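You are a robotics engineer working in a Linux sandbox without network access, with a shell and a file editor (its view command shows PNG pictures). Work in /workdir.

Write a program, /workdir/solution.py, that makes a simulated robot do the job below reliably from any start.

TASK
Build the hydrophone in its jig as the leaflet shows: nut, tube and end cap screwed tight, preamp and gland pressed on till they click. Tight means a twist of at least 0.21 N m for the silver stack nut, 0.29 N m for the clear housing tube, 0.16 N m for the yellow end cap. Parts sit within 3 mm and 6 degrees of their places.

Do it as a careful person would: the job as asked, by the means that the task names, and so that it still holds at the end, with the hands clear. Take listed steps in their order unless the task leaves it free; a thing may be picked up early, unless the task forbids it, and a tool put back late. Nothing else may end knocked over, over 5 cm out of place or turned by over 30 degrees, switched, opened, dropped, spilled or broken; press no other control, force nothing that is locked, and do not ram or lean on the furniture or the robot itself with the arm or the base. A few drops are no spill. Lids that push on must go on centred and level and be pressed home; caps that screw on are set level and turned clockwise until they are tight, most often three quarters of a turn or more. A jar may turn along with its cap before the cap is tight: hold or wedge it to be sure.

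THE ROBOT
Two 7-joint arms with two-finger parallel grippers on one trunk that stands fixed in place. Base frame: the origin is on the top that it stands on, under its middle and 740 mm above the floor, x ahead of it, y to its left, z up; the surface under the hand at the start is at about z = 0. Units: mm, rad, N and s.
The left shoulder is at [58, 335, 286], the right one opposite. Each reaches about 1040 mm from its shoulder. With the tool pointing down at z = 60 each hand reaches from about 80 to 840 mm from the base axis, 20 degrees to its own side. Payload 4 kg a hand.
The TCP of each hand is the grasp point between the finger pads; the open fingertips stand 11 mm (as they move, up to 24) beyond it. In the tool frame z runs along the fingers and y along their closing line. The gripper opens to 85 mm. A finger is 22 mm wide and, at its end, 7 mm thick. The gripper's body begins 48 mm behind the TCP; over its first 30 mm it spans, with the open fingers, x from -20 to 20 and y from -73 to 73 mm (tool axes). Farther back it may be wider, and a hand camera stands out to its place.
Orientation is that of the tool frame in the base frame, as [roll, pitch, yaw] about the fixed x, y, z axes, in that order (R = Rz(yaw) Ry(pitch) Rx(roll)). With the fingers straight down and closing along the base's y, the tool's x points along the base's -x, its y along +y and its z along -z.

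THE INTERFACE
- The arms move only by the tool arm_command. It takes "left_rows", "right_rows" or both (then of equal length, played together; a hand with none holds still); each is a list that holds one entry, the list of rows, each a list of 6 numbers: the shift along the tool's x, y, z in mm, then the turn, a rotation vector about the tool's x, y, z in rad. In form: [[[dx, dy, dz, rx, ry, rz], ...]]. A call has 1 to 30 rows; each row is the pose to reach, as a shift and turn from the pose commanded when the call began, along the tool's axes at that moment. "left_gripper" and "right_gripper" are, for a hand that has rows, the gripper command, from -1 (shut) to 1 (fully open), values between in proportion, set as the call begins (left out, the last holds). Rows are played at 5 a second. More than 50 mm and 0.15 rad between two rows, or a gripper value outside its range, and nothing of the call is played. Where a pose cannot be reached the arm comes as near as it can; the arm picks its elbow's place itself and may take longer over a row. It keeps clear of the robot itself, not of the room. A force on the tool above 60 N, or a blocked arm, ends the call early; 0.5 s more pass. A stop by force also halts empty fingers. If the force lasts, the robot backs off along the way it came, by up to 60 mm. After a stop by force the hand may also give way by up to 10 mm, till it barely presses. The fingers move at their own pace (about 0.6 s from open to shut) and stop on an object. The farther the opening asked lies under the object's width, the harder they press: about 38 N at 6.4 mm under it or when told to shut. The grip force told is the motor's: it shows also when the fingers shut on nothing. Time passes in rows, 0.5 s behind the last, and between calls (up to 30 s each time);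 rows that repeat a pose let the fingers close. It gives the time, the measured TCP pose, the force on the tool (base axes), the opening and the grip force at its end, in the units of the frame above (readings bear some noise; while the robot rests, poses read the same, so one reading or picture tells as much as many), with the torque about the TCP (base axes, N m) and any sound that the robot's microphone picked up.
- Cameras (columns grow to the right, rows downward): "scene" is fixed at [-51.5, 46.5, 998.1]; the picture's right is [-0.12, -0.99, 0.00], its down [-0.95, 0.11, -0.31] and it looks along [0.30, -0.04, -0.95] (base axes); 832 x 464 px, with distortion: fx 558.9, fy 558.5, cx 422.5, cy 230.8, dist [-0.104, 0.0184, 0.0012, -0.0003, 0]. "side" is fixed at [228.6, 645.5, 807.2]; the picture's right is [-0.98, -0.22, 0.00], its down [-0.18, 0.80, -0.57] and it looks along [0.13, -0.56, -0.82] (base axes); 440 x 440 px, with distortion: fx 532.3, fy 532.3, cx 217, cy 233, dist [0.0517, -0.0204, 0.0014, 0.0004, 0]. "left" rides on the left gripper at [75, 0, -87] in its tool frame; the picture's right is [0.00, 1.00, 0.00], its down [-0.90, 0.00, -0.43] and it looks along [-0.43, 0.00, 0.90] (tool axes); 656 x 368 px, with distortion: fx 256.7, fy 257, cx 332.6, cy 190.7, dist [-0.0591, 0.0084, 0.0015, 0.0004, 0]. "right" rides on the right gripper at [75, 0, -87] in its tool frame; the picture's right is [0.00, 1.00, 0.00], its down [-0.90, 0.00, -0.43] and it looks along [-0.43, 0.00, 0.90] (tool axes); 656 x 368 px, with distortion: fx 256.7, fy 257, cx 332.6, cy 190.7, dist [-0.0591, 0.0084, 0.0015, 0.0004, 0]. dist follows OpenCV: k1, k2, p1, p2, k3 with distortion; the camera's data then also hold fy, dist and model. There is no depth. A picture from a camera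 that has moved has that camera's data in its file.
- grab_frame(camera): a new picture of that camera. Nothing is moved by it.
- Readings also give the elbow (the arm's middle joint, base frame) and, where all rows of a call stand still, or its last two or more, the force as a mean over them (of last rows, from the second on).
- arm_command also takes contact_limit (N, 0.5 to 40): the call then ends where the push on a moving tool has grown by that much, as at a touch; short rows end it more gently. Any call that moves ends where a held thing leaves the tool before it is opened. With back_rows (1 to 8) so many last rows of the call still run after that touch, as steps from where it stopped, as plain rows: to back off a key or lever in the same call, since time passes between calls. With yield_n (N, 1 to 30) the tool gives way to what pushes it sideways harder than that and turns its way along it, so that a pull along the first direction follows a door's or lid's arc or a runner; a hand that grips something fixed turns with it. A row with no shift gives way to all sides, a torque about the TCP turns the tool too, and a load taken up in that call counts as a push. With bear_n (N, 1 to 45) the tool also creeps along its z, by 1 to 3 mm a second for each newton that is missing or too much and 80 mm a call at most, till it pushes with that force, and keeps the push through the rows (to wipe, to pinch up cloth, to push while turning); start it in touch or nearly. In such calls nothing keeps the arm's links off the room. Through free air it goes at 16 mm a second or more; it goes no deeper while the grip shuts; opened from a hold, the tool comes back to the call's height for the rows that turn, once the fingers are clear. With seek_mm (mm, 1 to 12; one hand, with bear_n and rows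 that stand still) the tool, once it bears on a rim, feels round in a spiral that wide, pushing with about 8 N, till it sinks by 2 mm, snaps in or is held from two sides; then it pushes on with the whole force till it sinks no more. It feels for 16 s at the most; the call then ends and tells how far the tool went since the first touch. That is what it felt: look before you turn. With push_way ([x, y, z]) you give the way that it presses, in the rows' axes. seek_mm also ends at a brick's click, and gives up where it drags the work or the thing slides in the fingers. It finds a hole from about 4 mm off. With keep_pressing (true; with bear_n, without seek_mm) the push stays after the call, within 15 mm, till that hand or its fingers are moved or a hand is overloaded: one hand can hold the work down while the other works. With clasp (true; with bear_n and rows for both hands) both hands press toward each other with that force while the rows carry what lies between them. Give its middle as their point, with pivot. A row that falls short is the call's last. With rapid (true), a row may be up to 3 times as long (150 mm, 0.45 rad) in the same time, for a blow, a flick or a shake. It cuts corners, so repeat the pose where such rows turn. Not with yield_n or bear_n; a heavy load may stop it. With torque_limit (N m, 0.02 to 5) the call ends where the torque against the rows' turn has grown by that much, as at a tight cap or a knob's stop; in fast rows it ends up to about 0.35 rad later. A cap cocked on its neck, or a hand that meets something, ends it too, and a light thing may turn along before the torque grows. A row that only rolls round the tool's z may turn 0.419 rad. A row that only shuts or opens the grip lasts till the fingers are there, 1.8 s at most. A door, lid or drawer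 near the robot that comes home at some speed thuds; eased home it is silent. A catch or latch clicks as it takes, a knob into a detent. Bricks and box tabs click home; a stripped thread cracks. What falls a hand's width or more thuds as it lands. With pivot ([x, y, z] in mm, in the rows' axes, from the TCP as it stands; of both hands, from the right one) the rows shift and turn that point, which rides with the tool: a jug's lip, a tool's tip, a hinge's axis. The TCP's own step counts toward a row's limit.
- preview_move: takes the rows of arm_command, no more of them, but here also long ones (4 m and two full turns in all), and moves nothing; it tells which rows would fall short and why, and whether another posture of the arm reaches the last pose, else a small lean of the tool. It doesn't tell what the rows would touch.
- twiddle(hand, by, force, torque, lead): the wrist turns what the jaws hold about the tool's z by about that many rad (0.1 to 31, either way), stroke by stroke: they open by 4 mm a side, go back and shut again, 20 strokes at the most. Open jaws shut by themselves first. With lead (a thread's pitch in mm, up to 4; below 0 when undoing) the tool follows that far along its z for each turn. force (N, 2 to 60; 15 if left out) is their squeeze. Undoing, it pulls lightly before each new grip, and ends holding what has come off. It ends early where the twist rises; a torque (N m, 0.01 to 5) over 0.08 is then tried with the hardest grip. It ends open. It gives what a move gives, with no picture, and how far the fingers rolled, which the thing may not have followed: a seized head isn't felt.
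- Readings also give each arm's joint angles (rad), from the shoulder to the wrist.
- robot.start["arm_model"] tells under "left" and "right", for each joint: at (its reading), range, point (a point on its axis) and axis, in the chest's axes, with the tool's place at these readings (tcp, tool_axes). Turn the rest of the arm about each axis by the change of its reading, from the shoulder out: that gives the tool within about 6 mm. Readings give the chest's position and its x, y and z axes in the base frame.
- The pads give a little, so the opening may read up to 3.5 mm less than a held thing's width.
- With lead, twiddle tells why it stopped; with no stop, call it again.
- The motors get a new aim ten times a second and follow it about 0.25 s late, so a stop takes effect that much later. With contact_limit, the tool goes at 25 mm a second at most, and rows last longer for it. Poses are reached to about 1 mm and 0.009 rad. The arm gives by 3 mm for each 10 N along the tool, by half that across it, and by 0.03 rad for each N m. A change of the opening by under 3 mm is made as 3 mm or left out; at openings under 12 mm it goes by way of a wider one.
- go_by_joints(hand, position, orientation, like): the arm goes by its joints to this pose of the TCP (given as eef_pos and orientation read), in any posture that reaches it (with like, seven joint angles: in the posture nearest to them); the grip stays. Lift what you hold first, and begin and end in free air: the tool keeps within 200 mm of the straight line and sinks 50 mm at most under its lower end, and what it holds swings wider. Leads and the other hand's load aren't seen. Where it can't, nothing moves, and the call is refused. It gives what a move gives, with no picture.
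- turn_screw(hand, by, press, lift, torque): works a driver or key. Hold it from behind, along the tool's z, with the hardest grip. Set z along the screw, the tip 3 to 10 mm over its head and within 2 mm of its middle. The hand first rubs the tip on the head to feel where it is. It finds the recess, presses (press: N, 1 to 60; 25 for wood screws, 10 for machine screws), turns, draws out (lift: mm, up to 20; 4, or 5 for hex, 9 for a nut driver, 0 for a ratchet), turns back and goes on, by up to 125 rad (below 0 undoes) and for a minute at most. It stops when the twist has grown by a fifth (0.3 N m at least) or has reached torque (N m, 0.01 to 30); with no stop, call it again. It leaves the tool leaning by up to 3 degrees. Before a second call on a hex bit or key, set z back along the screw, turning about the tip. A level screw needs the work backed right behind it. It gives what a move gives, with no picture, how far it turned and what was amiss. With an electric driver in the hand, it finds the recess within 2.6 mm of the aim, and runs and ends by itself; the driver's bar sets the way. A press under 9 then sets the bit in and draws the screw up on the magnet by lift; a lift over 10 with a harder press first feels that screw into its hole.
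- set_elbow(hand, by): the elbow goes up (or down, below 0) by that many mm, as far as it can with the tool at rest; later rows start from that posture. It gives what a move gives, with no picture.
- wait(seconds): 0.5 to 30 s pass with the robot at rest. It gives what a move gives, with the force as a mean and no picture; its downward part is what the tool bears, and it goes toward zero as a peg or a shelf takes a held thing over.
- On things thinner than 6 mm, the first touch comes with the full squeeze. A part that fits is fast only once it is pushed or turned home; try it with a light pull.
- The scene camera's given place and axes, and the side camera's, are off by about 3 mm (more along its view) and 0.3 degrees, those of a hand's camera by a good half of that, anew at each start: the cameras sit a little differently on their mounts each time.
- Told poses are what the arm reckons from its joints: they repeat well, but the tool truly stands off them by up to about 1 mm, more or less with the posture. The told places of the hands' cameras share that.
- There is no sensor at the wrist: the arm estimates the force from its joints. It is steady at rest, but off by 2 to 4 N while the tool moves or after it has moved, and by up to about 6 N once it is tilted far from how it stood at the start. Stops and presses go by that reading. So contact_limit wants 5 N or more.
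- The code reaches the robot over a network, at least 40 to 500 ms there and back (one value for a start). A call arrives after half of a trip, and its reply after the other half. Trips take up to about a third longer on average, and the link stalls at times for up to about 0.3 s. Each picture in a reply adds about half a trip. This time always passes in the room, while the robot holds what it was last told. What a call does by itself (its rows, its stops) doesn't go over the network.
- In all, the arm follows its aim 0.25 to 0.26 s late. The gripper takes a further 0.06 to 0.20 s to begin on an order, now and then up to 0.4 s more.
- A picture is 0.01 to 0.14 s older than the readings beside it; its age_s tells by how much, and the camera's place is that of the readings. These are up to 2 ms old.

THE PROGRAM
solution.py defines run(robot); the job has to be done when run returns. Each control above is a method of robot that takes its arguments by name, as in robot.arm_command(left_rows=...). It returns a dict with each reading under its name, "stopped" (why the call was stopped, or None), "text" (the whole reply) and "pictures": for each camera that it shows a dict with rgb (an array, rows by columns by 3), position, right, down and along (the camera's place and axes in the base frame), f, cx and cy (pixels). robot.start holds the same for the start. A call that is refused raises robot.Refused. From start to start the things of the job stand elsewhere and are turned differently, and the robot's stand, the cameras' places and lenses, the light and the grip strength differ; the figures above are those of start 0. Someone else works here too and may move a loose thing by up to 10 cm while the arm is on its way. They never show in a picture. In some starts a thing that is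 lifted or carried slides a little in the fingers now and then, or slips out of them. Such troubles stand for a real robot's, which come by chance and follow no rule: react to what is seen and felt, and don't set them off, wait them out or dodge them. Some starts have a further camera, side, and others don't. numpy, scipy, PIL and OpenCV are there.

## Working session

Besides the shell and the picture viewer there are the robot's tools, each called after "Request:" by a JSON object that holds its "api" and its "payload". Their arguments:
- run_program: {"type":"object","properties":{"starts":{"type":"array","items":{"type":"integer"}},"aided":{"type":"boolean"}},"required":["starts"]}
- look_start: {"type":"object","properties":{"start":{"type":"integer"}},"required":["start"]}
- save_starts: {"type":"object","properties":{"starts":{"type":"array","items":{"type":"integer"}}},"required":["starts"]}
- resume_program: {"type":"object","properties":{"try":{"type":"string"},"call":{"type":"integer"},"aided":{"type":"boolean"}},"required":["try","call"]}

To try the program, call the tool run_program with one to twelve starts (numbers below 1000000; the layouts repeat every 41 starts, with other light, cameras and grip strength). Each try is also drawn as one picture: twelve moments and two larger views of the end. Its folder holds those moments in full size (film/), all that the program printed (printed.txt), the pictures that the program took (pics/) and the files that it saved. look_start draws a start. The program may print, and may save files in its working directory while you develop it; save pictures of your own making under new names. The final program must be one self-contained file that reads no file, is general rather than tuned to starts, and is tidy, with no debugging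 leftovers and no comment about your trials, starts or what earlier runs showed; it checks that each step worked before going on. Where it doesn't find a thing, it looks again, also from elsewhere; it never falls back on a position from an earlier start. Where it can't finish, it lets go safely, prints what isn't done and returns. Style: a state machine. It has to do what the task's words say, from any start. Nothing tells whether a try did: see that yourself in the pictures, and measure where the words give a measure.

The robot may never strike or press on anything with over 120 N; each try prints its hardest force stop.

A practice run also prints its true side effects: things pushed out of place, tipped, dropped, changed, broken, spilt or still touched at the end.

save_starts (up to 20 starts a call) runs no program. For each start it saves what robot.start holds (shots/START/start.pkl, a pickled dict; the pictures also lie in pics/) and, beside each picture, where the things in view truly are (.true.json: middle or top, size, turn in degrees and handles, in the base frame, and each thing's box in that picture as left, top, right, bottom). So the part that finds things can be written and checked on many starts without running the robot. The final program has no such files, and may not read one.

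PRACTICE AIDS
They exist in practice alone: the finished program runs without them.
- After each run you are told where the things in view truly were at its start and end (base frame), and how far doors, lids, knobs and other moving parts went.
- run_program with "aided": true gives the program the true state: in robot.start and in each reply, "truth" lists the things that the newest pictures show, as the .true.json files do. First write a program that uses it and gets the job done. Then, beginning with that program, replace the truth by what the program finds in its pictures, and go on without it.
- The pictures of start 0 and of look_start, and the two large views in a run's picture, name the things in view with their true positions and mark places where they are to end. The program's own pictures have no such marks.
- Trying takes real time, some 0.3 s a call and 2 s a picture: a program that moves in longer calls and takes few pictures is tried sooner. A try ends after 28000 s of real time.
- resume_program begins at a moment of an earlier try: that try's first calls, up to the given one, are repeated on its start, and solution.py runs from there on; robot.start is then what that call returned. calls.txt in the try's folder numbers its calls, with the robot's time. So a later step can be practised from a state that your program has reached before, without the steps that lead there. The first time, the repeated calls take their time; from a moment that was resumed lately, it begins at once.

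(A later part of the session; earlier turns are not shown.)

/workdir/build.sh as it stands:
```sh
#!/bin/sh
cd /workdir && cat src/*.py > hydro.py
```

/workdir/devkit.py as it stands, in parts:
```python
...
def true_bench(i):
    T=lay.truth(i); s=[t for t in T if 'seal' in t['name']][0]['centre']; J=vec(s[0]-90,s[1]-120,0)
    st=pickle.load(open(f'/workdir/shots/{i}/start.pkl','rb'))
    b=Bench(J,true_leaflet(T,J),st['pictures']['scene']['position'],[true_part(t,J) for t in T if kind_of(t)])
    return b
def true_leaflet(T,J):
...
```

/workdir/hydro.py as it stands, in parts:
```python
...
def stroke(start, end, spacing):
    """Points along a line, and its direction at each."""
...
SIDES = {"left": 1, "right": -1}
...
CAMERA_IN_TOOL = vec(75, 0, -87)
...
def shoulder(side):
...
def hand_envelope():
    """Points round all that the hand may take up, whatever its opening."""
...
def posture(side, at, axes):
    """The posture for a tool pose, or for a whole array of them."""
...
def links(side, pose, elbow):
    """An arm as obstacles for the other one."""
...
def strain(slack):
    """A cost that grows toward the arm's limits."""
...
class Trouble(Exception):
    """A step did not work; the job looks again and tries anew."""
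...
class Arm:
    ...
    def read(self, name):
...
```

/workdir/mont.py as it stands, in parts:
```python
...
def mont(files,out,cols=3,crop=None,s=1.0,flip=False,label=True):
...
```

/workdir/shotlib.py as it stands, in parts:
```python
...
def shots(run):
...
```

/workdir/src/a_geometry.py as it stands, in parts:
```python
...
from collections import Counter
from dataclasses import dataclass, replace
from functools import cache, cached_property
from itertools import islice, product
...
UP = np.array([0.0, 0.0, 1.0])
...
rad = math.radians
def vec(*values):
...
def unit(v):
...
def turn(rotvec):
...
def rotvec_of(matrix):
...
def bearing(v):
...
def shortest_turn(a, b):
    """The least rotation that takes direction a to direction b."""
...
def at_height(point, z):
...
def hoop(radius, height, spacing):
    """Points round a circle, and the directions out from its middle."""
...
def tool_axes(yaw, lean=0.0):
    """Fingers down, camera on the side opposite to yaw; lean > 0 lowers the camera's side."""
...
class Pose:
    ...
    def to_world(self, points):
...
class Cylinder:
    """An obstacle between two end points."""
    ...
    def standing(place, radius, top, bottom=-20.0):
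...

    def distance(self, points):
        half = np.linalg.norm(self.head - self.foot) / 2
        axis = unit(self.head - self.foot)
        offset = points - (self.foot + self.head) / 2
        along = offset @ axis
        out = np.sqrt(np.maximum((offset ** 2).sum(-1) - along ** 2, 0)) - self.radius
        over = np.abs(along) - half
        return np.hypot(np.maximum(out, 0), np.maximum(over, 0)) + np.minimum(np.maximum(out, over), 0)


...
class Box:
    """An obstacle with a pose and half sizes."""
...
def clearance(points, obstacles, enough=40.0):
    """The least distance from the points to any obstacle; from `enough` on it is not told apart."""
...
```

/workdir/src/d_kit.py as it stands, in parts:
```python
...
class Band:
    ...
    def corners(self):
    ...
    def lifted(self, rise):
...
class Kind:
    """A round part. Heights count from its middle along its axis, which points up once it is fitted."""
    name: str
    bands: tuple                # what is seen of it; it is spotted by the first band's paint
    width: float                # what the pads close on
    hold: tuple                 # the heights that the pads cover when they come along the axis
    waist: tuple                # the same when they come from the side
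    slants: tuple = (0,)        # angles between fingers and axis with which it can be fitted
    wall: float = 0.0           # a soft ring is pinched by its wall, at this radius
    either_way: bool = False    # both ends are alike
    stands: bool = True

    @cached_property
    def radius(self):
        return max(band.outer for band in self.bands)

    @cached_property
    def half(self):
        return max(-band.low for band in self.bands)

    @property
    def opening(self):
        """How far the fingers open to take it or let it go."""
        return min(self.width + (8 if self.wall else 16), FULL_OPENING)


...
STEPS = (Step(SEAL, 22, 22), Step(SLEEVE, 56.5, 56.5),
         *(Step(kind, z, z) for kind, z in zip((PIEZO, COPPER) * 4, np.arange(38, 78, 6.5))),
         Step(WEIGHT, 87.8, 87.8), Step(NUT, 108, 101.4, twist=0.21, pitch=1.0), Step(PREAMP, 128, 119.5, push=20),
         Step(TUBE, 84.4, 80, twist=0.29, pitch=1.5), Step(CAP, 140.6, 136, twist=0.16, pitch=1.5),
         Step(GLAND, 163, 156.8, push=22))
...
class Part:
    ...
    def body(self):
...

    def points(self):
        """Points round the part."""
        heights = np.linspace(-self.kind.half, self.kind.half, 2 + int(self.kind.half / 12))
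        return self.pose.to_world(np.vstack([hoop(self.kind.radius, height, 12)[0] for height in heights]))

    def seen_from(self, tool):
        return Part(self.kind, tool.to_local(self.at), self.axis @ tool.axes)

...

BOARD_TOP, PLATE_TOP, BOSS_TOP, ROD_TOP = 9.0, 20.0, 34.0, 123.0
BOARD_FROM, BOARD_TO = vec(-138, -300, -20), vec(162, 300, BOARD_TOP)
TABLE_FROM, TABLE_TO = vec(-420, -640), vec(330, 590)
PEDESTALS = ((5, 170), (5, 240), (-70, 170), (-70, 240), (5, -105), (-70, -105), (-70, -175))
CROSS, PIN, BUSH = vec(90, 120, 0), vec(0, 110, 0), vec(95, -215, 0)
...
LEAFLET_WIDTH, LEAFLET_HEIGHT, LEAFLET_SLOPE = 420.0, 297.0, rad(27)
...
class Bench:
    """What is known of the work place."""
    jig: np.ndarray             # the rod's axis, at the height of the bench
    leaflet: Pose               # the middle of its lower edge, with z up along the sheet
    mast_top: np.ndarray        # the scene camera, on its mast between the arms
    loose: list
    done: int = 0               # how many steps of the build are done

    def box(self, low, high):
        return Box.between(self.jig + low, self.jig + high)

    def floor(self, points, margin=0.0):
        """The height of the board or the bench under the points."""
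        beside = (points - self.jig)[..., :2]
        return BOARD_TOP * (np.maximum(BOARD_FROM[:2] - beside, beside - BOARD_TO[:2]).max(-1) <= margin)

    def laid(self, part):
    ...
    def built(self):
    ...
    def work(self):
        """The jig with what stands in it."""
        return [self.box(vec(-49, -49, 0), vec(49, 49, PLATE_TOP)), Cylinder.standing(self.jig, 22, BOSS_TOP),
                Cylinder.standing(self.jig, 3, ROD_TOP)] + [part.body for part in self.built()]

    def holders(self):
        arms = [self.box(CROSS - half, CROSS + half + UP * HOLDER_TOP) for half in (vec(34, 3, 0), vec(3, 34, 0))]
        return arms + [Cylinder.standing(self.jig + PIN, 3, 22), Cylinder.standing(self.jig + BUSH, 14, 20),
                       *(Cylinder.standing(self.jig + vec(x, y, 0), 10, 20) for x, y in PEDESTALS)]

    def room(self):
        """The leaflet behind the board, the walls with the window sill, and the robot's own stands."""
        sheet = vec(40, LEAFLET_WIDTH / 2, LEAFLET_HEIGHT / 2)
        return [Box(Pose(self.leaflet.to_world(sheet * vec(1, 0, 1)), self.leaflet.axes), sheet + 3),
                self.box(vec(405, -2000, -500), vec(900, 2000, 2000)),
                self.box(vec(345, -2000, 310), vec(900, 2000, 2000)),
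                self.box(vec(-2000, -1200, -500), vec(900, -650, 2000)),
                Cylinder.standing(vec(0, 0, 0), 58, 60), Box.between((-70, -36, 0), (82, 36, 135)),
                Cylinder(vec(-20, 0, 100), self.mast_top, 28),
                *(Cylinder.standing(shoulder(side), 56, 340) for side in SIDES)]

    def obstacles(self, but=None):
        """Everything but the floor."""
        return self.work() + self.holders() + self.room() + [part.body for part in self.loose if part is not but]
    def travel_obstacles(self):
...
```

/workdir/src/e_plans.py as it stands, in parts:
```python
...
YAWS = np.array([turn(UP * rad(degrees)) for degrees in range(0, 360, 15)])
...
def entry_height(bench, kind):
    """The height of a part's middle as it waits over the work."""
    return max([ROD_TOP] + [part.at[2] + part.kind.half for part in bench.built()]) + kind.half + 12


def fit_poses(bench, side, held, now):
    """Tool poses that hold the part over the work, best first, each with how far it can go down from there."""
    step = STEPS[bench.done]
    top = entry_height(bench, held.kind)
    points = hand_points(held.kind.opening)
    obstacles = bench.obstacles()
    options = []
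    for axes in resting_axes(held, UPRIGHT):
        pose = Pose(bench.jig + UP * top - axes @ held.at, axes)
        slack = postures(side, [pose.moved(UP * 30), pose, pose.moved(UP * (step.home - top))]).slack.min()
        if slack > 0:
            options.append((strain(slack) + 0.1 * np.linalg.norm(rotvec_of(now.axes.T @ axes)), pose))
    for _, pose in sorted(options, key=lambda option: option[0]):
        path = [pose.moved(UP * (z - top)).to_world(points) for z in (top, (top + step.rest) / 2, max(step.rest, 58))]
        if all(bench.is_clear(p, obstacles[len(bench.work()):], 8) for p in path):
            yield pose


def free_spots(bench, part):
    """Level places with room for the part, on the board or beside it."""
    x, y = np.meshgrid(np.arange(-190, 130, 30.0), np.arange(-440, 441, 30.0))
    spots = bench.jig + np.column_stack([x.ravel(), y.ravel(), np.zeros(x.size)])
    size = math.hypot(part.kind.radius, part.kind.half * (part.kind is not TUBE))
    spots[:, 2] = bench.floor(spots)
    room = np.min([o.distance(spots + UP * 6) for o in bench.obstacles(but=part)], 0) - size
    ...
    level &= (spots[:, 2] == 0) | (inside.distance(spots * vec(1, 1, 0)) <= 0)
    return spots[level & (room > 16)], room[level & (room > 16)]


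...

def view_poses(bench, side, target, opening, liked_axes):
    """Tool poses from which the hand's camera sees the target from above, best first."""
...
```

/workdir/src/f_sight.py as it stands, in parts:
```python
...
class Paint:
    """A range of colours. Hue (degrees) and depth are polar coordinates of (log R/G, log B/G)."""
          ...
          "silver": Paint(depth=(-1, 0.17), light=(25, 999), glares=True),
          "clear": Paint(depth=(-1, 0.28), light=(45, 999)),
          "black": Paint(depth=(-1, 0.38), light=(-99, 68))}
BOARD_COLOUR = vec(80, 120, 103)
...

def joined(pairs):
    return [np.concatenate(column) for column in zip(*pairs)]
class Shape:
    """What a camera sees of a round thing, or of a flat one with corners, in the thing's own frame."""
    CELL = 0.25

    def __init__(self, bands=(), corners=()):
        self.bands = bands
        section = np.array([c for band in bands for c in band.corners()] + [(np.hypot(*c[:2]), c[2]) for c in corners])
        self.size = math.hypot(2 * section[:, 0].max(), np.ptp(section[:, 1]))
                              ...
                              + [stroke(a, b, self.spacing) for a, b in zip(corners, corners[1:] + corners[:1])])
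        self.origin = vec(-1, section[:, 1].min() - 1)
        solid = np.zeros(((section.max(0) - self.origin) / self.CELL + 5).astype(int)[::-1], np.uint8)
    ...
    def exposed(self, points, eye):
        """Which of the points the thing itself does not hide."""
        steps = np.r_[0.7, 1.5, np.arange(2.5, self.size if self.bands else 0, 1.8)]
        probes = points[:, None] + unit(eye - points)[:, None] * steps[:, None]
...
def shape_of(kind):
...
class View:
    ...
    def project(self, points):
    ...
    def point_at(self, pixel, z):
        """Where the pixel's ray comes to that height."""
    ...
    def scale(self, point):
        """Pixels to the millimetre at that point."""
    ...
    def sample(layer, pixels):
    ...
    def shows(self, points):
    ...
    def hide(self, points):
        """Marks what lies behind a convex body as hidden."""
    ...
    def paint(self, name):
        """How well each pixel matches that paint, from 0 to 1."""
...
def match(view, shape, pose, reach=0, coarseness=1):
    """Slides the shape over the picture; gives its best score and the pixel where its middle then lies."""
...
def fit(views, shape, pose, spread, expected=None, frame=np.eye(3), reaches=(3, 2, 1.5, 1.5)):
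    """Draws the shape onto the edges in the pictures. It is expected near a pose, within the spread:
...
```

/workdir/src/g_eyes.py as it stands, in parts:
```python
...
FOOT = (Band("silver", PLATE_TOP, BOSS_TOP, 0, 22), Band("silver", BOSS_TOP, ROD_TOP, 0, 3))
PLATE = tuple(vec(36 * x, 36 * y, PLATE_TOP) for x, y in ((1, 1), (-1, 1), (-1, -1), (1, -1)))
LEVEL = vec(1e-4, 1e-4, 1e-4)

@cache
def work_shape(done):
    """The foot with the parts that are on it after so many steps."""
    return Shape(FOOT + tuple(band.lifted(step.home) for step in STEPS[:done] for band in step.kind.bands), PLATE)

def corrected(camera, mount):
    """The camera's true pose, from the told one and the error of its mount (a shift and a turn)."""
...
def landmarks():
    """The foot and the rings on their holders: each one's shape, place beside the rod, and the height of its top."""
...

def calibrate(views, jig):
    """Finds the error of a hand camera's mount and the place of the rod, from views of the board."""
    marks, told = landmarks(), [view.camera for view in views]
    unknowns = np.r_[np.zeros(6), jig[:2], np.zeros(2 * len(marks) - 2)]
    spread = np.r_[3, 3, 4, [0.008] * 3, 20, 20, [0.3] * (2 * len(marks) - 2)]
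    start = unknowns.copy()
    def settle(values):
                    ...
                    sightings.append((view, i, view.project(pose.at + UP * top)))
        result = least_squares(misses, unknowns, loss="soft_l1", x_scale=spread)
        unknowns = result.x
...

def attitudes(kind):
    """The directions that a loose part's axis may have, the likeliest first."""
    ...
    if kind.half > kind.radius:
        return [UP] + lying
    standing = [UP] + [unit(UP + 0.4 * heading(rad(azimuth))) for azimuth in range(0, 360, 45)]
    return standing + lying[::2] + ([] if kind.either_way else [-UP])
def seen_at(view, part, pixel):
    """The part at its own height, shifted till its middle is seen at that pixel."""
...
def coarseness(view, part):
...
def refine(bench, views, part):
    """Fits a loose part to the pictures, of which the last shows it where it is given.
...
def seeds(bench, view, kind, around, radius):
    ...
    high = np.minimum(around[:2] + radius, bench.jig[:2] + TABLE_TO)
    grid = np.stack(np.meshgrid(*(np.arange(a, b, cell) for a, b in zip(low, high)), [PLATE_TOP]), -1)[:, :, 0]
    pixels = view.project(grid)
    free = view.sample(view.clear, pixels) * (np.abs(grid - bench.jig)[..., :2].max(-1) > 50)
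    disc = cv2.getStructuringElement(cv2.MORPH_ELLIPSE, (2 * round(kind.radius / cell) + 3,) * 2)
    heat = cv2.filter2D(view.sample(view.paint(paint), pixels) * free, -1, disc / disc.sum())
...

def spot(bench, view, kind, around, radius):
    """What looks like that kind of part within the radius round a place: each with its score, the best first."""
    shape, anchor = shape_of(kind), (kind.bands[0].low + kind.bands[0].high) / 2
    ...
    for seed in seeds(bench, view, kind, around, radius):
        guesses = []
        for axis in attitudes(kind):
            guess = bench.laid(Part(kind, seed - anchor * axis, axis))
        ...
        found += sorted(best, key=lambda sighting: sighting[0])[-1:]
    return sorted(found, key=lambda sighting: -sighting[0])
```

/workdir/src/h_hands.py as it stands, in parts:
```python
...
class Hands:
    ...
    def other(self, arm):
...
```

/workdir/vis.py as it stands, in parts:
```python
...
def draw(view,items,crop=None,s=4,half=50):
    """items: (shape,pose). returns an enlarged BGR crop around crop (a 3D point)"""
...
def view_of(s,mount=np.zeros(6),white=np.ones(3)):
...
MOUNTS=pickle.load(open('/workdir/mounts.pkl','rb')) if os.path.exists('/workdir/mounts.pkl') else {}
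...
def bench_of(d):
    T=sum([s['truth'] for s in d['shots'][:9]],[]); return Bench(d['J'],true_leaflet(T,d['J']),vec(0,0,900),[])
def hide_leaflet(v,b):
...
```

```bash
cd /workdir && python - <<'E'
import re
def sub(path,old,new,count=1):
    s=open(path).read(); assert old in s,(path,old[:50]); open(path,'w').write(s.replace(old,new,count))
open('sub.py','w').write('''def sub(path,old,new,count=1):
    path='/workdir/src/'+path; s=open(path).read(); assert old in s,(path,old[:60]); open(path,'w').write(s.replace(old,new,count))
def between(path,start,end,new):
    path='/workdir/src/'+path; s=open(path).read(); i=s.index(start); j=s.index(end,i) if end else len(s); open(path,'w').write(s[:i]+new+s[j:])
''')
from sub import *
sub('a_geometry.py','from dataclasses import dataclass, replace\n','from dataclasses import dataclass, field, replace\nfrom enum import Enum, auto\n')
sub('a_geometry.py','''    def distance(self, points):
        half = np.linalg.norm(self.head - self.foot) / 2
''','''    def points(self, spacing=12.0):
        """Points round the cylinder."""
        length = np.linalg.norm(self.head - self.foot)
        pose = Pose(self.foot, shortest_turn(UP, self.head - self.foot))
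        heights = np.linspace(0, length, 2 + int(length / spacing / 2))
        return pose.to_world(np.vstack([hoop(self.radius, height, spacing)[0] for height in heights]))

    def distance(self, points):
        half = np.linalg.norm(self.head - self.foot) / 2
''')
between('d_kit.py','    def points(self):\n        """Points round the part','    def seen_from','''    def points(self):
        return self.body.points()

''')
between('d_kit.py','''    jig: np.ndarray             #''','    def box(','''    mast_top: np.ndarray        # the end of the camera mast between the arms
    jig: np.ndarray = None      # the rod's axis, at the height of the bench
    leaflet: Pose = None        # the middle of its lower edge, with z up along the sheet
    loose: list = field(default_factory=list)
    done: int = 0               # how many steps of the build are done

    @property
    def step(self):
        return STEPS[self.done]

''')
sub('d_kit.py','''        """The height of the board or the bench under the points."""
        beside = (points - self.jig)[..., :2]
        return BOARD_TOP * (np.maximum(BOARD_FROM[:2] - beside, beside - BOARD_TO[:2]).max(-1) <= margin)
''','''        """The height of the jig, the board or the bench under the points."""
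        beside = (points - self.jig)[..., :2]
        on_board = np.maximum(BOARD_FROM[:2] - beside, beside - BOARD_TO[:2]).max(-1) <= margin
        return np.where(np.abs(beside).max(-1) <= JIG_HALF + margin, PLATE_TOP, BOARD_TOP * on_board)
''')
sub('d_kit.py','BOARD_TOP, PLATE_TOP, BOSS_TOP, ROD_TOP = 9.0, 20.0, 34.0, 123.0\n','BOARD_TOP, PLATE_TOP, BOSS_TOP, ROD_TOP = 9.0, 20.0, 34.0, 123.0\nJIG_HALF = 49.0\n')
sub('d_kit.py','''        """The jig with what stands in it."""
        return [self.box(vec(-49, -49, 0), vec(49, 49, PLATE_TOP)), Cylinder.standing(self.jig, 22, BOSS_TOP),
                Cylinder.standing(self.jig, 3, ROD_TOP)] + [part.body for part in self.built()]
''','''        """What stands in the jig."""
        foot = [Cylinder.standing(self.jig, 22, BOSS_TOP, PLATE_TOP), Cylinder.standing(self.jig, 3, ROD_TOP, BOSS_TOP)]
        return foot + [part.body for part in self.built()]

    def work_top(self):
        return max(body.head[2] for body in self.work())
''')
sub('d_kit.py','''        return arms + [Cylinder.standing(self.jig + PIN, 3, 22), Cylinder.standing(self.jig + BUSH, 14, 20),
''','''        return arms + [self.box(vec(-JIG_HALF, -JIG_HALF, 0), vec(JIG_HALF, JIG_HALF, PLATE_TOP)),
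                       Cylinder.standing(self.jig + PIN, 3, 22), Cylinder.standing(self.jig + BUSH, 14, 20),
''')
sub('d_kit.py','''                self.box(vec(-2000, -1200, -500), vec(900, -650, 2000)),
                Cylinder.standing(vec(0, 0, 0), 58, 60), Box.between((-70, -36, 0), (82, 36, 135)),
                Cylinder(vec(-20, 0, 100), self.mast_top, 28),
                *(Cylinder.standing(shoulder(side), 56, 340) for side in SIDES)]
''','''                self.box(vec(-2000, -1200, -500), vec(900, -650, 2000)),
                Box.between((-70, -36, 0), (82, 36, 135)), *self.stands()]

    def stands(self):
        return [Cylinder.standing(0 * UP, 58, 60), Cylinder(vec(-20, 0, 100), self.mast_top, 28),
                *(Cylinder.standing(shoulder(side), 56, 340) for side in SIDES)]
''')
sub('d_kit.py','"""The leaflet behind the board, the walls with the window sill, and the robot\'s own stands."""','"""The leaflet behind the board, the walls with the window sill, and the robot\'s trunk."""')
sub('e_plans.py','''    return max([ROD_TOP] + [part.at[2] + part.kind.half for part in bench.built()]) + kind.half + 12''','''    return bench.work_top() + kind.half + 12''')
sub('e_plans.py','''    step = STEPS[bench.done]
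    top =''','''    step = bench.step
    top =''')
sub('e_plans.py','''    """Tool poses that hold the part over the work, best first, each with how far it can go down from there."""''','''    """Tool poses that hold the part over the work with a free way down, best first."""''')
between('e_plans.py','def view_poses',None,'''def view_poses(bench, side, target, liked_axes, slant, taken=()):
    """Tool poses from which the open hand's camera sees the target at that slant from above, best first.
    They keep away from the camera places that were taken before."""
    axes = np.concatenate([[liked_axes]] + [YAWS @ tool_axes(0, rad(lean)) for lean in (0, -20, 20, 38)])
    turning = np.linalg.norm(rotvec_of(liked_axes.T @ axes), axis=1)
    options = []
    for distance, (x, y) in product((165, 205, 260), ((-0.2, 0.36), (-0.2, -0.36), (-0.3, 0), (-0.85, 0))):
        sight = axes @ unit(vec(x, y, 1))
        at = target - axes @ CAMERA_IN_TOOL - distance * sight
        slack = posture(side, at, axes).slack
        costs = strain(slack) / 2 + 3 * np.abs(np.arccos(-sight[:, 2]) - slant) + distance / 150 + 0.3 * turning
        for place in taken:
            costs += 2 * np.maximum(sight @ unit(target - place) - 0.8, 0) / 0.2
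        options += [(costs[i], Pose(at[i], axes[i])) for i in np.flatnonzero(slack > 0)]
    obstacles = bench.travel_obstacles()
    screens = [body for body in bench.work() if body.distance(target) > 20]
    for _, pose in sorted(options, key=lambda option: option[0]):
        line = np.linspace(pose.to_world(CAMERA_IN_TOOL), target, 20)
        if clearance(pose.to_world(hand_envelope()), obstacles) > 12 and clearance(line, screens) > 5:
            yield pose


def survey_poses(bench, side):
    """Tool poses over the work, turned all round, in which the hand's camera sees most of the board."""
    for roll, height, shift in ((45, 150, 75), (45, 175, 0), (135, 175, 0), (225, 175, 0), (315, 175, 0), (225, 150, 75)):
        axes = tool_axes(bearing(bench.jig - shoulder(side)) - SIDES[side] * rad(roll))
        yield Pose(bench.jig + UP * (height + bench.work_top() - ROD_TOP) - shift * axes[:, 0], axes)


''')
sub('e_plans.py','return spots[level & (room > 16)], room[level & (room > 16)]','''free = level & (room > 16) & (spots[:, 2] < PLATE_TOP)
    return spots[free], room[free]''')
# shapes that are hidden by others
sub('f_sight.py','''    """What a camera sees of a round thing, or of a flat one with corners, in the thing's own frame."""
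    CELL = 0.25

    def __init__(self, bands=(), corners=()):
''','''    """What a camera sees of a round thing, or of a flat one with corners, in the thing's own frame.
    The bands of `screens` belong to other things that may hide it."""
    CELL = 0.25

    def __init__(self, bands=(), corners=(), screens=()):
''')
between('f_sight.py','        self.origin = vec(-1, section','    @cached_property\n    def skin','''        outlines = np.array([band.corners() for band in bands + screens]).reshape(-1, 4, 2)
        self.origin = outlines.min((0, 1), initial=0) - 1
        solid = np.zeros(((outlines.max((0, 1), initial=0) - self.origin) / self.CELL + 5).astype(int)[::-1], np.uint8)
        for outline in outlines:
            cv2.fillPoly(solid, [np.round((outline - self.origin) / self.CELL).astype(int)], 1)
        self.solid = cv2.erode(solid, np.ones((3, 3), np.uint8)).astype(bool)

''')
sub('f_sight.py','''        steps = np.r_[0.7, 1.5, np.arange(2.5, self.size if self.bands else 0, 1.8)]''','''        steps = np.r_[0.7, 1.5, np.arange(2.5, np.hypot(*self.solid.shape * vec(1, 2)) * self.CELL, 1.8)]''')
sub('f_sight.py','''    @cached_property
    def colours(self):''','''    def balance(self, board):
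        """The gains that would give these points of the board its own colour."""
        colours = self.sample(self.rgb, self.project(board[self.shows(board)]))
        gains = BOARD_COLOUR / np.median(colours[is_green(colours)], 0)
        return gains / gains[1]

    @cached_property
    def colours(self):''')
sub('f_sight.py','''def joined(pairs):''','''def is_green(colours):
    return (colours[..., 1] > 1.15 * colours[..., 0] + 2) & (colours[..., 1] > 0.97 * colours[..., 2])


def flat_grid(low, high, cell, z):
    return np.stack(np.meshgrid(*(np.arange(a, b, cell) for a, b in zip(low[:2], high[:2])), [z]), -1)[:, :, 0]


def joined(pairs):''')
sub('g_eyes.py','''    grid = np.stack(np.meshgrid(*(np.arange(a, b, cell) for a, b in zip(low, high)), [PLATE_TOP]), -1)[:, :, 0]
    pixels = view.project(grid)
    free = view.sample(view.clear, pixels) * (np.abs(grid - bench.jig)[..., :2].max(-1) > 50)
''','''    if (high - low).min() < 2 * cell:
        return
    grid = flat_grid(low, high, cell, PLATE_TOP)
    pixels = view.project(grid)
    free = view.sample(view.clear, pixels) * ((bench.floor(grid, 1) < PLATE_TOP) | (paint not in ("black", "silver")))
''')
sub('g_eyes.py','''        return [UP] + lying
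''','''        return [UP] + lying + ([] if kind.either_way else [-UP])
''')
between('g_eyes.py','def calibrate','    unknowns = np.r_','''def find_board(view):
    """The place of the rod, from the green board round it; None if the picture does not show the board."""
    cell = 4
    grid = flat_grid((0, -700), (760, 700), cell, BOARD_TOP)
    pixels = view.project(grid)
    green = (2 * is_green(view.sample(view.rgb, pixels)) - 1) * view.sample(view.clear, pixels)
    size = tuple(int(length / cell) | 1 for length in (BOARD_TO - BOARD_FROM)[:2])
    _, share, _, (column, row) = cv2.minMaxLoc(cv2.blur(green.astype(np.float32), size, borderType=cv2.BORDER_CONSTANT))
    return at_height(grid[row, column] - (BOARD_FROM + BOARD_TO) / 2, 0) if share > 0.4 else None


def find_leaflet(view, jig):
    """The pose of the leaflet that leans behind the board; None if the picture does not show it."""
    shape = Shape(corners=LEAFLET)
    pose = Pose(at_height(jig + BOARD_TO * vec(1, 0, 0) + vec(25, 0, 0), 0), turn(vec(0, LEAFLET_SLOPE, 0)))
    _, pixel = match(view, shape, pose, 45 * view.scale(jig), 3)
    pose = Pose(view.point_at(pixel, 0), pose.axes)
    pose = fit([view], shape, pose, vec(10, 10, 0.01, 1e-4, 0.01, 0.04), reaches=(9, 7, 5, 3, 2, 2))
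    return pose if match(view, shape, pose, 1)[0] > 0.3 else None


def calibrate(views, jig, leeway):
    """Finds the error of a camera's mount, and the place of the rod within the leeway, from views of the board."""
    marks, told = landmarks(), [view.camera for view in views]
''')
sub('g_eyes.py','[0.008] * 3, 20, 20,','[0.008] * 3, leeway, leeway,')
between('g_eyes.py','        result = least_squares(misses','def attitudes','''        if len(sightings) < 2 * len(views):
            raise Trouble("too little of the board is seen to check the camera")
        unknowns = least_squares(misses, unknowns, loss="soft_l1", x_scale=spread).x
    settle(unknowns)
    return unknowns[:6], at_height(unknowns[6:8], 0)


''')
sub('g_eyes.py','LEVEL = vec(','''LEAFLET = tuple(vec(0, LEAFLET_WIDTH / 2 * y, LEAFLET_HEIGHT * z) for y, z in ((1, 0), (1, 1), (-1, 1), (-1, 0)))
LEVEL = vec(''')
between('g_eyes.py','@cache\ndef work_shape','def corrected','''def work_bands(done):
    """The foot with the parts that are on it after so many steps."""
    return FOOT + tuple(band.lifted(step.home) for step in STEPS[:done] for band in step.kind.bands)


@cache
def work_shape(done):
    return Shape(work_bands(done), PLATE)


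''')
E
git init -q 2>/dev/null; git mv -k src/h_hands.py src/i_hands.py 2>/dev/null; [ -f src/h_hands.py ] && mv src/h_hands.py src/i_hands.py
cat > src/h_stock.py <<'E'
# ---------------------------------------------------------------- keeping track of the parts

SURE, FAINT = 0.45, 0.22      # scores of a match that leaves no doubt, and of one that is hardly a match


def showing(views, part):
    """The pictures that show the part's place, the nearest last."""
    shown = [view for view in views if view.shows(part.points()).mean() > 0.7]
    return sorted(shown, key=lambda view: view.scale(part.at) * -unit(part.at - view.camera.at)[2])


def follow(bench, views, part):
    """Fits a part anew in the two nearest pictures that show its place. Returns its score and the part."""
    views = showing(views, part)[-2:]
    if not views:
        return 0.0, part
    _, pixel = match(views[-1], shape_of(part.kind), part.pose, 7 * views[-1].scale(part.at), coarseness(views[-1], part))
    return refine(bench, views, seen_at(views[-1], part, pixel))


def overlap(one, other):
    return min(one.body.distance(other.at), other.body.distance(one.at)) < 3


def take_stock(bench, views, around, radius, wanted=None):
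    """Brings the loose parts within the radius round a place up to date; returns the score of each that is seen."""
    seen = [part for part in bench.loose if np.linalg.norm((part.at - around)[:2]) < radius and showing(views, part)]
    kept = [part for part in bench.loose if part not in seen]
    places = Counter(step.kind for step in STEPS[bench.done:]) - Counter(part.kind for part in kept)
    sightings = []
    for part in seen:
        score, fitted = follow(bench, views, part)
        if score > FAINT or part.kind is not wanted:
            sightings.append((score, fitted if score > FAINT else part))

    def best():
        chosen = {}
        for score, part in sorted(sightings, key=lambda sighting: -sighting[0]):
            if (sum(other.kind is part.kind for other in chosen) < places[part.kind]
                    and not any(overlap(part, other) for other in [*chosen, *kept])):
                chosen[part] = score
        return chosen

    for kind, view in product(places, views):
        sure = [part for part, score in best().items() if score > SURE and (part.kind is not wanted or view is not views[0])]
        if sum(part.kind is kind for part in sure) < places[kind]:
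            for score, part in spot(bench, view, kind, around, radius, sure):
                score, part = follow(bench, views, part) if score > FAINT and len(views) > 1 else (score, part)
                if score > FAINT and np.linalg.norm((part.at - bench.jig - BUSH)[:2]) > 8:
                    sightings.append((score, part))
    scores = best()
    bench.loose = kept + list(scores)
    return scores


E
python - <<'E'
from sub import *
sub('g_eyes.py','''def spot(bench, view, kind, around, radius):
    """What looks like that kind of part within the radius round a place: each with its score, the best first."""''','''def spot(bench, view, kind, around, radius, known):
    """What looks like that kind of part within the radius round a place, besides the known parts; with scores."""''')
sub('g_eyes.py','''        guesses = []
        for axis in attitudes(kind):''','''        if any(part.body.distance(view.point_at(view.project(seed), part.at[2])) < 2 for part in known):
            continue
        guesses = []
        for axis in attitudes(kind):''')
sub('g_eyes.py','''    return sorted(found, key=lambda sighting: -sighting[0])
''','''    return found
''')
sub('../devkit.py',"b=Bench(J,true_leaflet(T,J),st['pictures']['scene']['position'],","b=Bench(st['pictures']['scene']['position'],J,true_leaflet(T,J),")
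sub('../vis.py',"Bench(d['J'],true_leaflet(T,d['J']),vec(0,0,900),[])","Bench(vec(0,0,900),d['J'],true_leaflet(T,d['J']),[])")
E
./build.sh && cat > t/board.py <<'E'
from vis import *
import time
np.set_printoptions(linewidth=200,suppress=True)
for run in RUNS:
    d=shots(run); s=d['shots'][0]; v=view_of(s); t0=time.time()
    for side in SIDES:
        T=Pose(vec(*s['rd'][side+'_eef_pos']),Rotation.from_euler('xyz',s['rd'][side+'_orientation']).as_matrix())
        for c in links(side,T,vec(*s['rd'][side+'_elbow'])): v.hide(c.points(40))
    J=find_board(v); W=v.balance(J+flat_grid(BOARD_FROM,BOARD_TO,10,BOARD_TOP).reshape(-1,3))
    c=v.clear; v=view_of(s,white=W); v.clear=c
    m,_=calibrate([v],MOUNTS[run,'left'][1],0.3)
    L=find_leaflet(v,d['J']); b=bench_of(d)
    print(run,(J-d['J']).round(1),W.round(2),m[:3].round(1),np.degrees(m[3:]).round(2),None if L is None else ((L.at-b.leaflet.at).round(1),np.degrees(rotvec_of(L.axes@b.leaflet.axes.T)).round(1),round(match(v,Shape(corners=LEAFLET),L,1)[0],2)),round(time.time()-t0,1))
E
export OMP_NUM_THREADS=1; python - < t/board.py
```

```text
024_start0 [-1. -4.  0.] [1.09 1.   0.97] [-0.3  0.7  0.8] [-0.19 -0.14  0.25] (array([  6.9, -12.9,  -0. ]), array([ 0. ,  0.2, -0.3]), np.float32(0.64)) 0.7
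024_start7 [-1.  0.  0.] [1.06 1.   0.98] [0.2 0.6 1.9] [-0.12  0.03  0.35] (array([ 1.7, -0.4, -0. ]), array([ 0. ,  0.4, -0.1]), np.float32(0.56)) 0.6
024_start13 [-3.  0.  0.] [0.97 1.   1.04] [0.5 0.  1. ] [-0.04  0.05  0.29] (array([  8.7, -18.5,   0. ]), array([-0. ,  0.4, -1.7]), np.float32(0.68)) 0.6
024_start17 [3. 4. 0.] [1. 1. 1.] [ 0.4  1.  -2.9] [-0.35  0.03  0.17] (array([ 9. , 13.2,  0. ]), array([ 0. ,  0.4, -0.3]), np.float32(0.35)) 0.6
025_start42 [-9.  4.  0.] [1. 1. 1.] [ 0.3 -0.3  0.1] [0.14 0.17 0.06] (array([ 18.4, -22.5,  -0. ]), array([ 0. , -0.1,  0.4]), np.float32(0.42)) 0.6
025_start43 [-3. -2.  0.] [1.01 1.   1.  ] [-0.   0.1 -1.9] [-0.01 -0.09  0.22] (array([ 23.6, -22.9,   0. ]), array([-0. ,  0.5, -0.6]), np.float32(0.5)) 0.6
025_start44 [-1. -4.  0.] [0.95 1.   1.08] [-0.2  0.6  4.4] [-0.15 -0.07  0.18] (array([ 5.9, 25.8, -0. ]), array([-0. ,  0.2,  0.8]), np.float32(0.75)) 0.6
025_start45 [-7. -6.  0.] [0.99 1.   0.95] [-0.1 -0.1 -2.2] [ 0.18 -0.22  0.11] (array([-3.1, 13. , -0. ]), array([-0. ,  0.2,  0.6]), np.float32(0.71)) 0.6
025_start46 [-3. -4.  0.] [0.98 1.   0.99] [-0.2  0.3 -1.4] [-0.02 -0.12  0.17] (array([ 2.4, -0.6, -0. ]), array([-0. ,  0.2, -0. ]), np.float32(0.7)) 0.4
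025_start47 [  1. -14.   0.] [0.97 1.   1.01] [-0.4  0.2 -2.2] [ 0.03 -0.49 -0.02] (array([-19.3, -25.4,  -0. ]), array([ 0. ,  0.1, -0.1]), np.float32(0.47)) 0.7
025_start49 [-5. -2.  0.] [1.02 1.   0.98] [-0.3  0.1  2.6] [ 0.05 -0.05  0.13] (array([13.1,  4.3, -0. ]), array([ 0. , -0. , -1.1]), np.float32(0.47)) 0.6
025_start50 [-1. -2.  0.] [1.   1.   0.97] [0.1 0.7 1. ] [-0.16 -0.03 -0.06] (array([  3. , -20.4,  -0. ]), array([-0. ,  0.3,  1.4]), np.float32(0.73)) 0.7
025_start51 [-7. -4.  0.] [0.93 1.   1.02] [ 0.1 -0.2  0.5] [ 0.06 -0.1  -0.05] (array([-16.8,   0.5,  -0. ]), array([-0. , -0.1,  0. ]), np.float32(0.48)) 0.6
025_start52 [-5.  4.  0.] [1.08 1.   0.98] [ 0.6 -0.6 -0.5] [0.13 0.09 0.13] (array([ 1.4, -0.4, -0. ]), array([ 0. ,  0.8, -0. ]), np.float32(0.54)) 0.6
025_start53 [-5.  2.  0.] [0.94 1.   1.06] [ 0.6 -0.4 -0.6] [ 0.23  0.05 -0.01] (array([10.1, -7.4, -0. ]), array([ 0. ,  0.3, -1.5]), np.float32(0.53)) 0.7
025_start54 [1. 4. 0.] [0.96 1.   1.04] [ 0.6 -0.4  4.7] [0.08 0.3  0.07] (array([ 12.8, -19.9,   0. ]), array([-0. ,  0.4, -0.2]), np.float32(0.33)) 0.7
```

```bash
cd /workdir && export OMP_NUM_THREADS=1; cat >> t/board.py <<'E'
    print([ (t['centre'],t['yaw']) for t in sum([s['truth'] for s in d['shots']],[]) if 'leaflet' in t['name']][:1])
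    ims=globals().setdefault('ims',[]); ims.append(draw(v,[(Shape(corners=LEAFLET),L)],L.at+vec(40,0,80),s=1.3,half=150))
mont(ims,'v/a.png',cols=4)
E
sed -i 's/    print(run,(J-d/    0 and print(run,(J-d/' t/board.py; python - < t/board.py | tr '\n' ' '
```

```text
[([589.0, 47.0, 133.0], -90.0)] [([585.0, 60.0, 133.0], -90.0)] [([642.0, -160.0, 133.0], -92.0)] [] [([593.0, -60.0, 133.0], -92.0)] [] [([588.0, -13.0, 133.0], -89.0)] [([630.0, 24.0, 133.0], -89.0)] [([635.0, -40.0, 133.0], -90.0)] [([635.0, -9.0, 133.0], -88.0)] [] [([585.0, -8.0, 133.0], -89.0)] [([636.0, -35.0, 133.0], -88.0)] [([585.0, 60.0, 133.0], -90.0)] [([593.0, -100.0, 133.0], -92.0)] [([642.0, -160.0, 133.0], -92.0)] 
```

View /workdir/v/a.png

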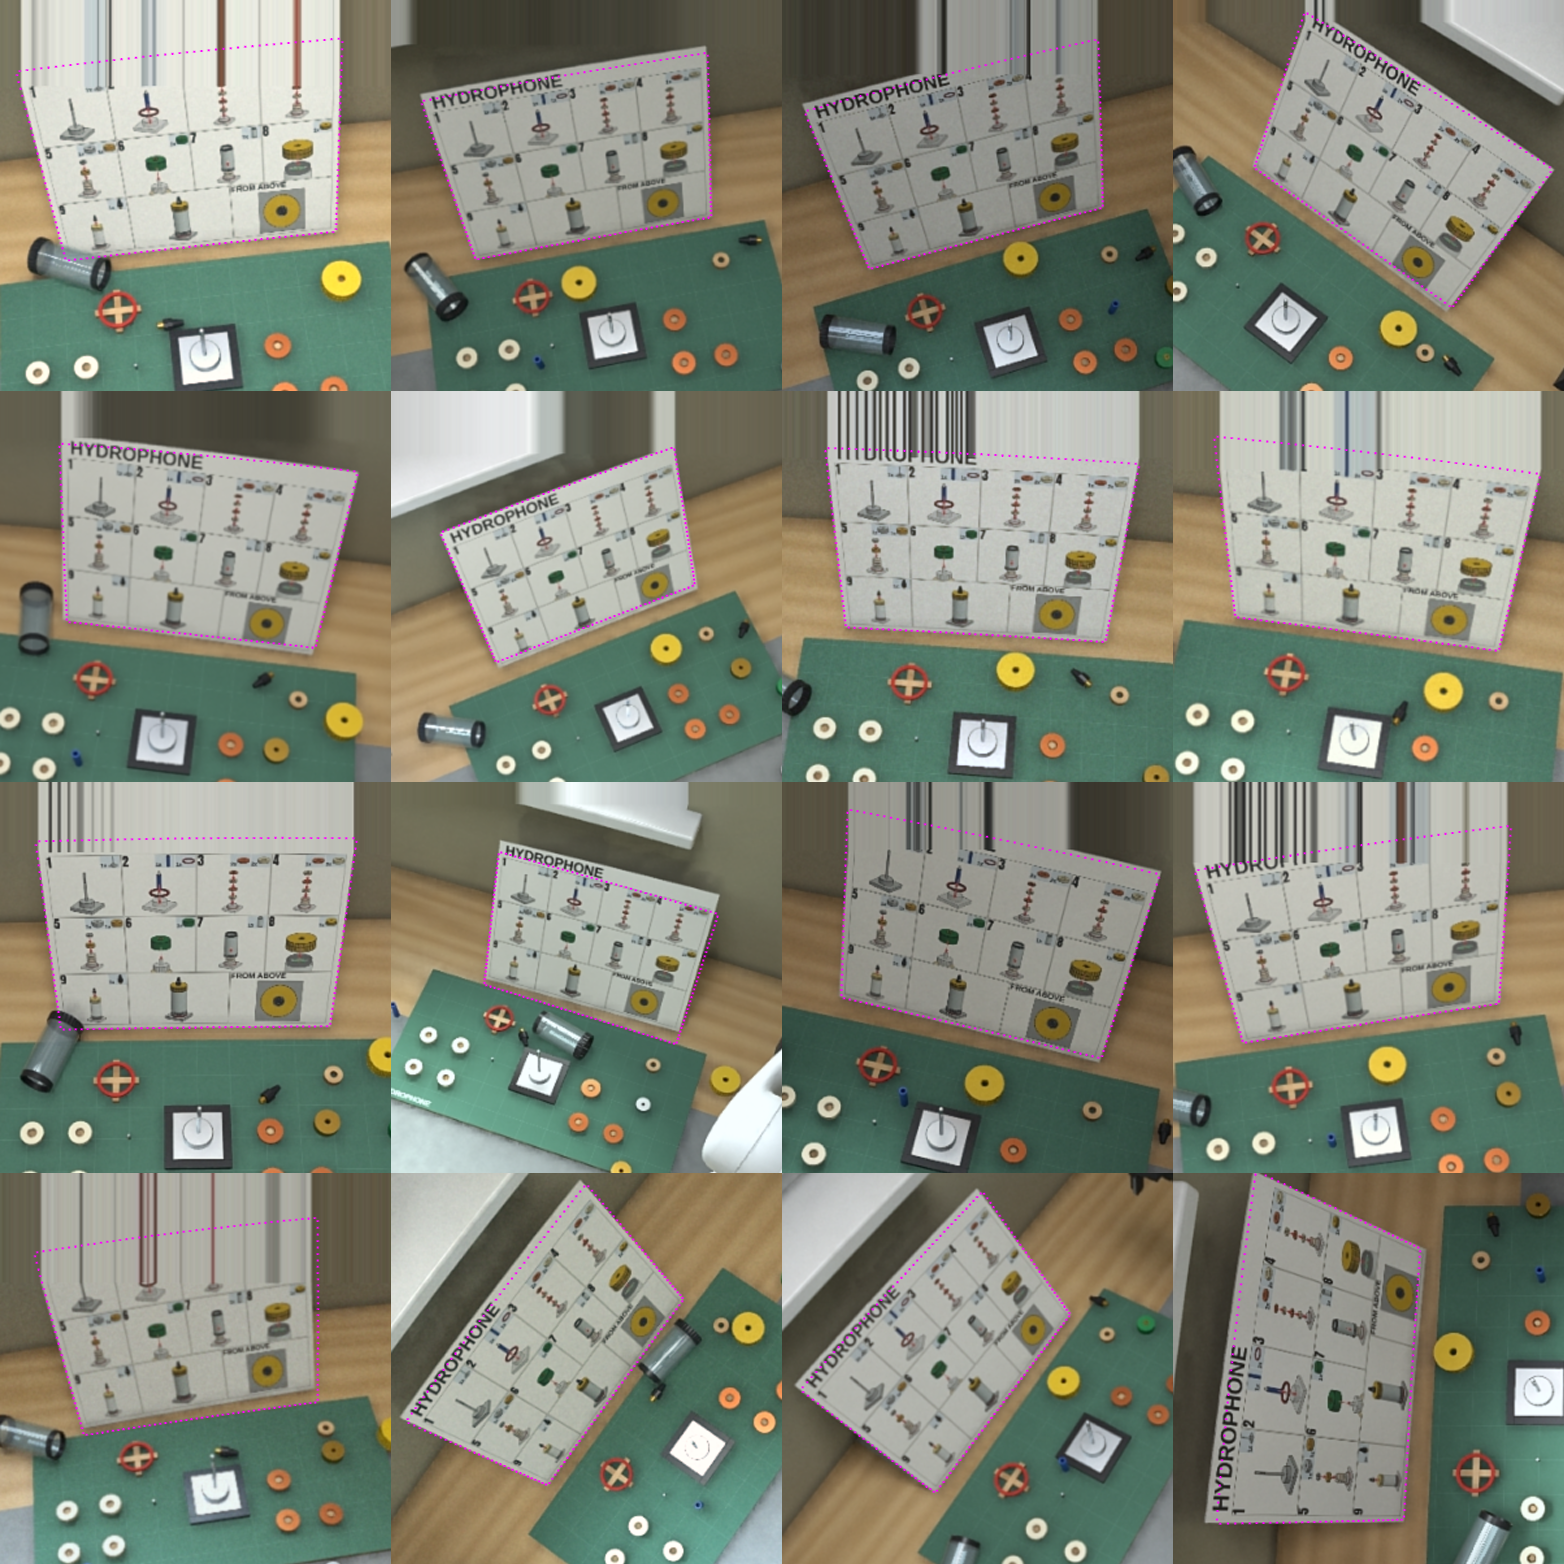

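```bash
cd /workdir && export OMP_NUM_THREADS=1; python - <<'E'
from sub import *
between('g_eyes.py','def find_leaflet','def calibrate','''def find_leaflet(view, jig):
    """The pose of the leaflet that leans behind the board; None if the picture does not show it."""
    def rim(inset):
        corners = [vec(0, y * (LEAFLET_WIDTH / 2 - inset), z) for y, z in ((1, 150), (1, inset), (-1, inset), (-1, 150))]
        return np.vstack([stroke(a, b, 15)[0] for a, b in zip(corners, corners[1:])])

    def paper(points):
        pixels = view.project(places[:, None, None] + points @ turns.transpose(0, 2, 1))
        return ((view.sample(view.paint("paper"), pixels) - 0.5) * view.sample(view.clear, pixels)).mean(2)

    places = jig + flat_grid((BOARD_TO[0], -60), (BOARD_TO[0] + 50, 60), 2.5, 0).reshape(-1, 3)
    turns = np.array([turn(UP * rad(yaw)) @ turn(vec(0, LEAFLET_SLOPE, 0)) for yaw in range(-4, 5)])
    scores = sum(paper(rim(inset)) - paper(rim(-inset)) for inset in (3, 7)) / 2
    place, way = np.unravel_index(scores.argmax(), scores.shape)
    return Pose(places[place], turns[way]) if scores.max() > 0.25 else None


''')
between('g_eyes.py','LEAFLET = tuple','LEVEL = vec(','')
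sub('f_sight.py','''          "clear": Paint(''','''          "paper": Paint(depth=(-1, 0.22), light=(60, 999), glares=True),
          "clear": Paint(''')
sub('../vis.py',"d['shots'][:9]","d['shots']")
E
./build.sh; cat > t/board.py <<'E'
from vis import *
import time
np.set_printoptions(linewidth=200,suppress=True); ims=[]
LEAFLET = tuple(vec(0, LEAFLET_WIDTH / 2 * y, LEAFLET_HEIGHT * z) for y, z in ((1, 0), (1, 1), (-1, 1), (-1, 0)))
for run in RUNS:
    d=shots(run); s=d['shots'][0]; v=view_of(s); t0=time.time()
    for side in SIDES:
        T=Pose(vec(*s['rd'][side+'_eef_pos']),Rotation.from_euler('xyz',s['rd'][side+'_orientation']).as_matrix())
        for c in links(side,T,vec(*s['rd'][side+'_elbow'])): v.hide(c.points(40))
    J=find_board(v); W=v.balance(J+flat_grid(BOARD_FROM,BOARD_TO,10,BOARD_TOP).reshape(-1,3))
    c=v.clear; v=view_of(s,white=W); v.clear=c
    m,_=calibrate([v],MOUNTS[run,'left'][1],0.3)
    L=find_leaflet(v,d['J']); b=bench_of(d)
    print(run,None if L is None else ((L.at-b.leaflet.at).round(1),np.degrees(rotvec_of(L.axes@b.leaflet.axes.T)).round(1)),round(time.time()-t0,1))
    ims.append(draw(v,[(Shape(corners=LEAFLET),L)],L.at+vec(40,0,80),s=1,half=150))
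mont(ims,'v/a.png',cols=4)
E
python - < t/board.py
```

```text
024_start0 (array([-0.5,  0.5,  0. ]), array([0., 0., 0.])) 1.1
024_start7 (array([-1.5,  0. ,  0. ]), array([0., 0., 0.])) 1.0
024_start13 (array([-1.1, -0.9,  0. ]), array([0., 0., 0.])) 0.9
024_start17 (array([ 1., 15.,  0.]), array([ 0., -0., -2.])) 0.9
025_start42 (array([ 2.9, -0.9,  0. ]), array([0., 0., 0.])) 1.0
025_start43 (array([ 11. , -22.5,   0. ]), array([0., 0., 0.])) 1.0
025_start44 (array([ 0.5, -0.3,  0. ]), array([0., 0., 0.])) 1.0
025_start45 (array([1. , 0.2, 0. ]), array([0., 0., 0.])) 1.0
025_start46 (array([1., 0., 0.]), array([0., 0., 0.])) 1.0
025_start47 (array([-1.6, -0.1,  0. ]), array([0., 0., 0.])) 0.7
025_start49 (array([8.5, 5. , 0. ]), array([ 0., -0., -2.])) 1.0
025_start50 (array([ 1. , -0.3,  0. ]), array([0., 0., 0.])) 1.0
025_start51 (array([ 2.4, -1.6,  0. ]), array([0., 0., 0.])) 0.7
025_start52 (array([1., 0., 0.]), array([0., 0., 0.])) 0.9
025_start53 (array([0.4, 1.6, 0. ]), array([0., 0., 0.])) 0.9
025_start54 (array([-1.1,  1.6,  0. ]), array([0., 0., 0.])) 1.0
```

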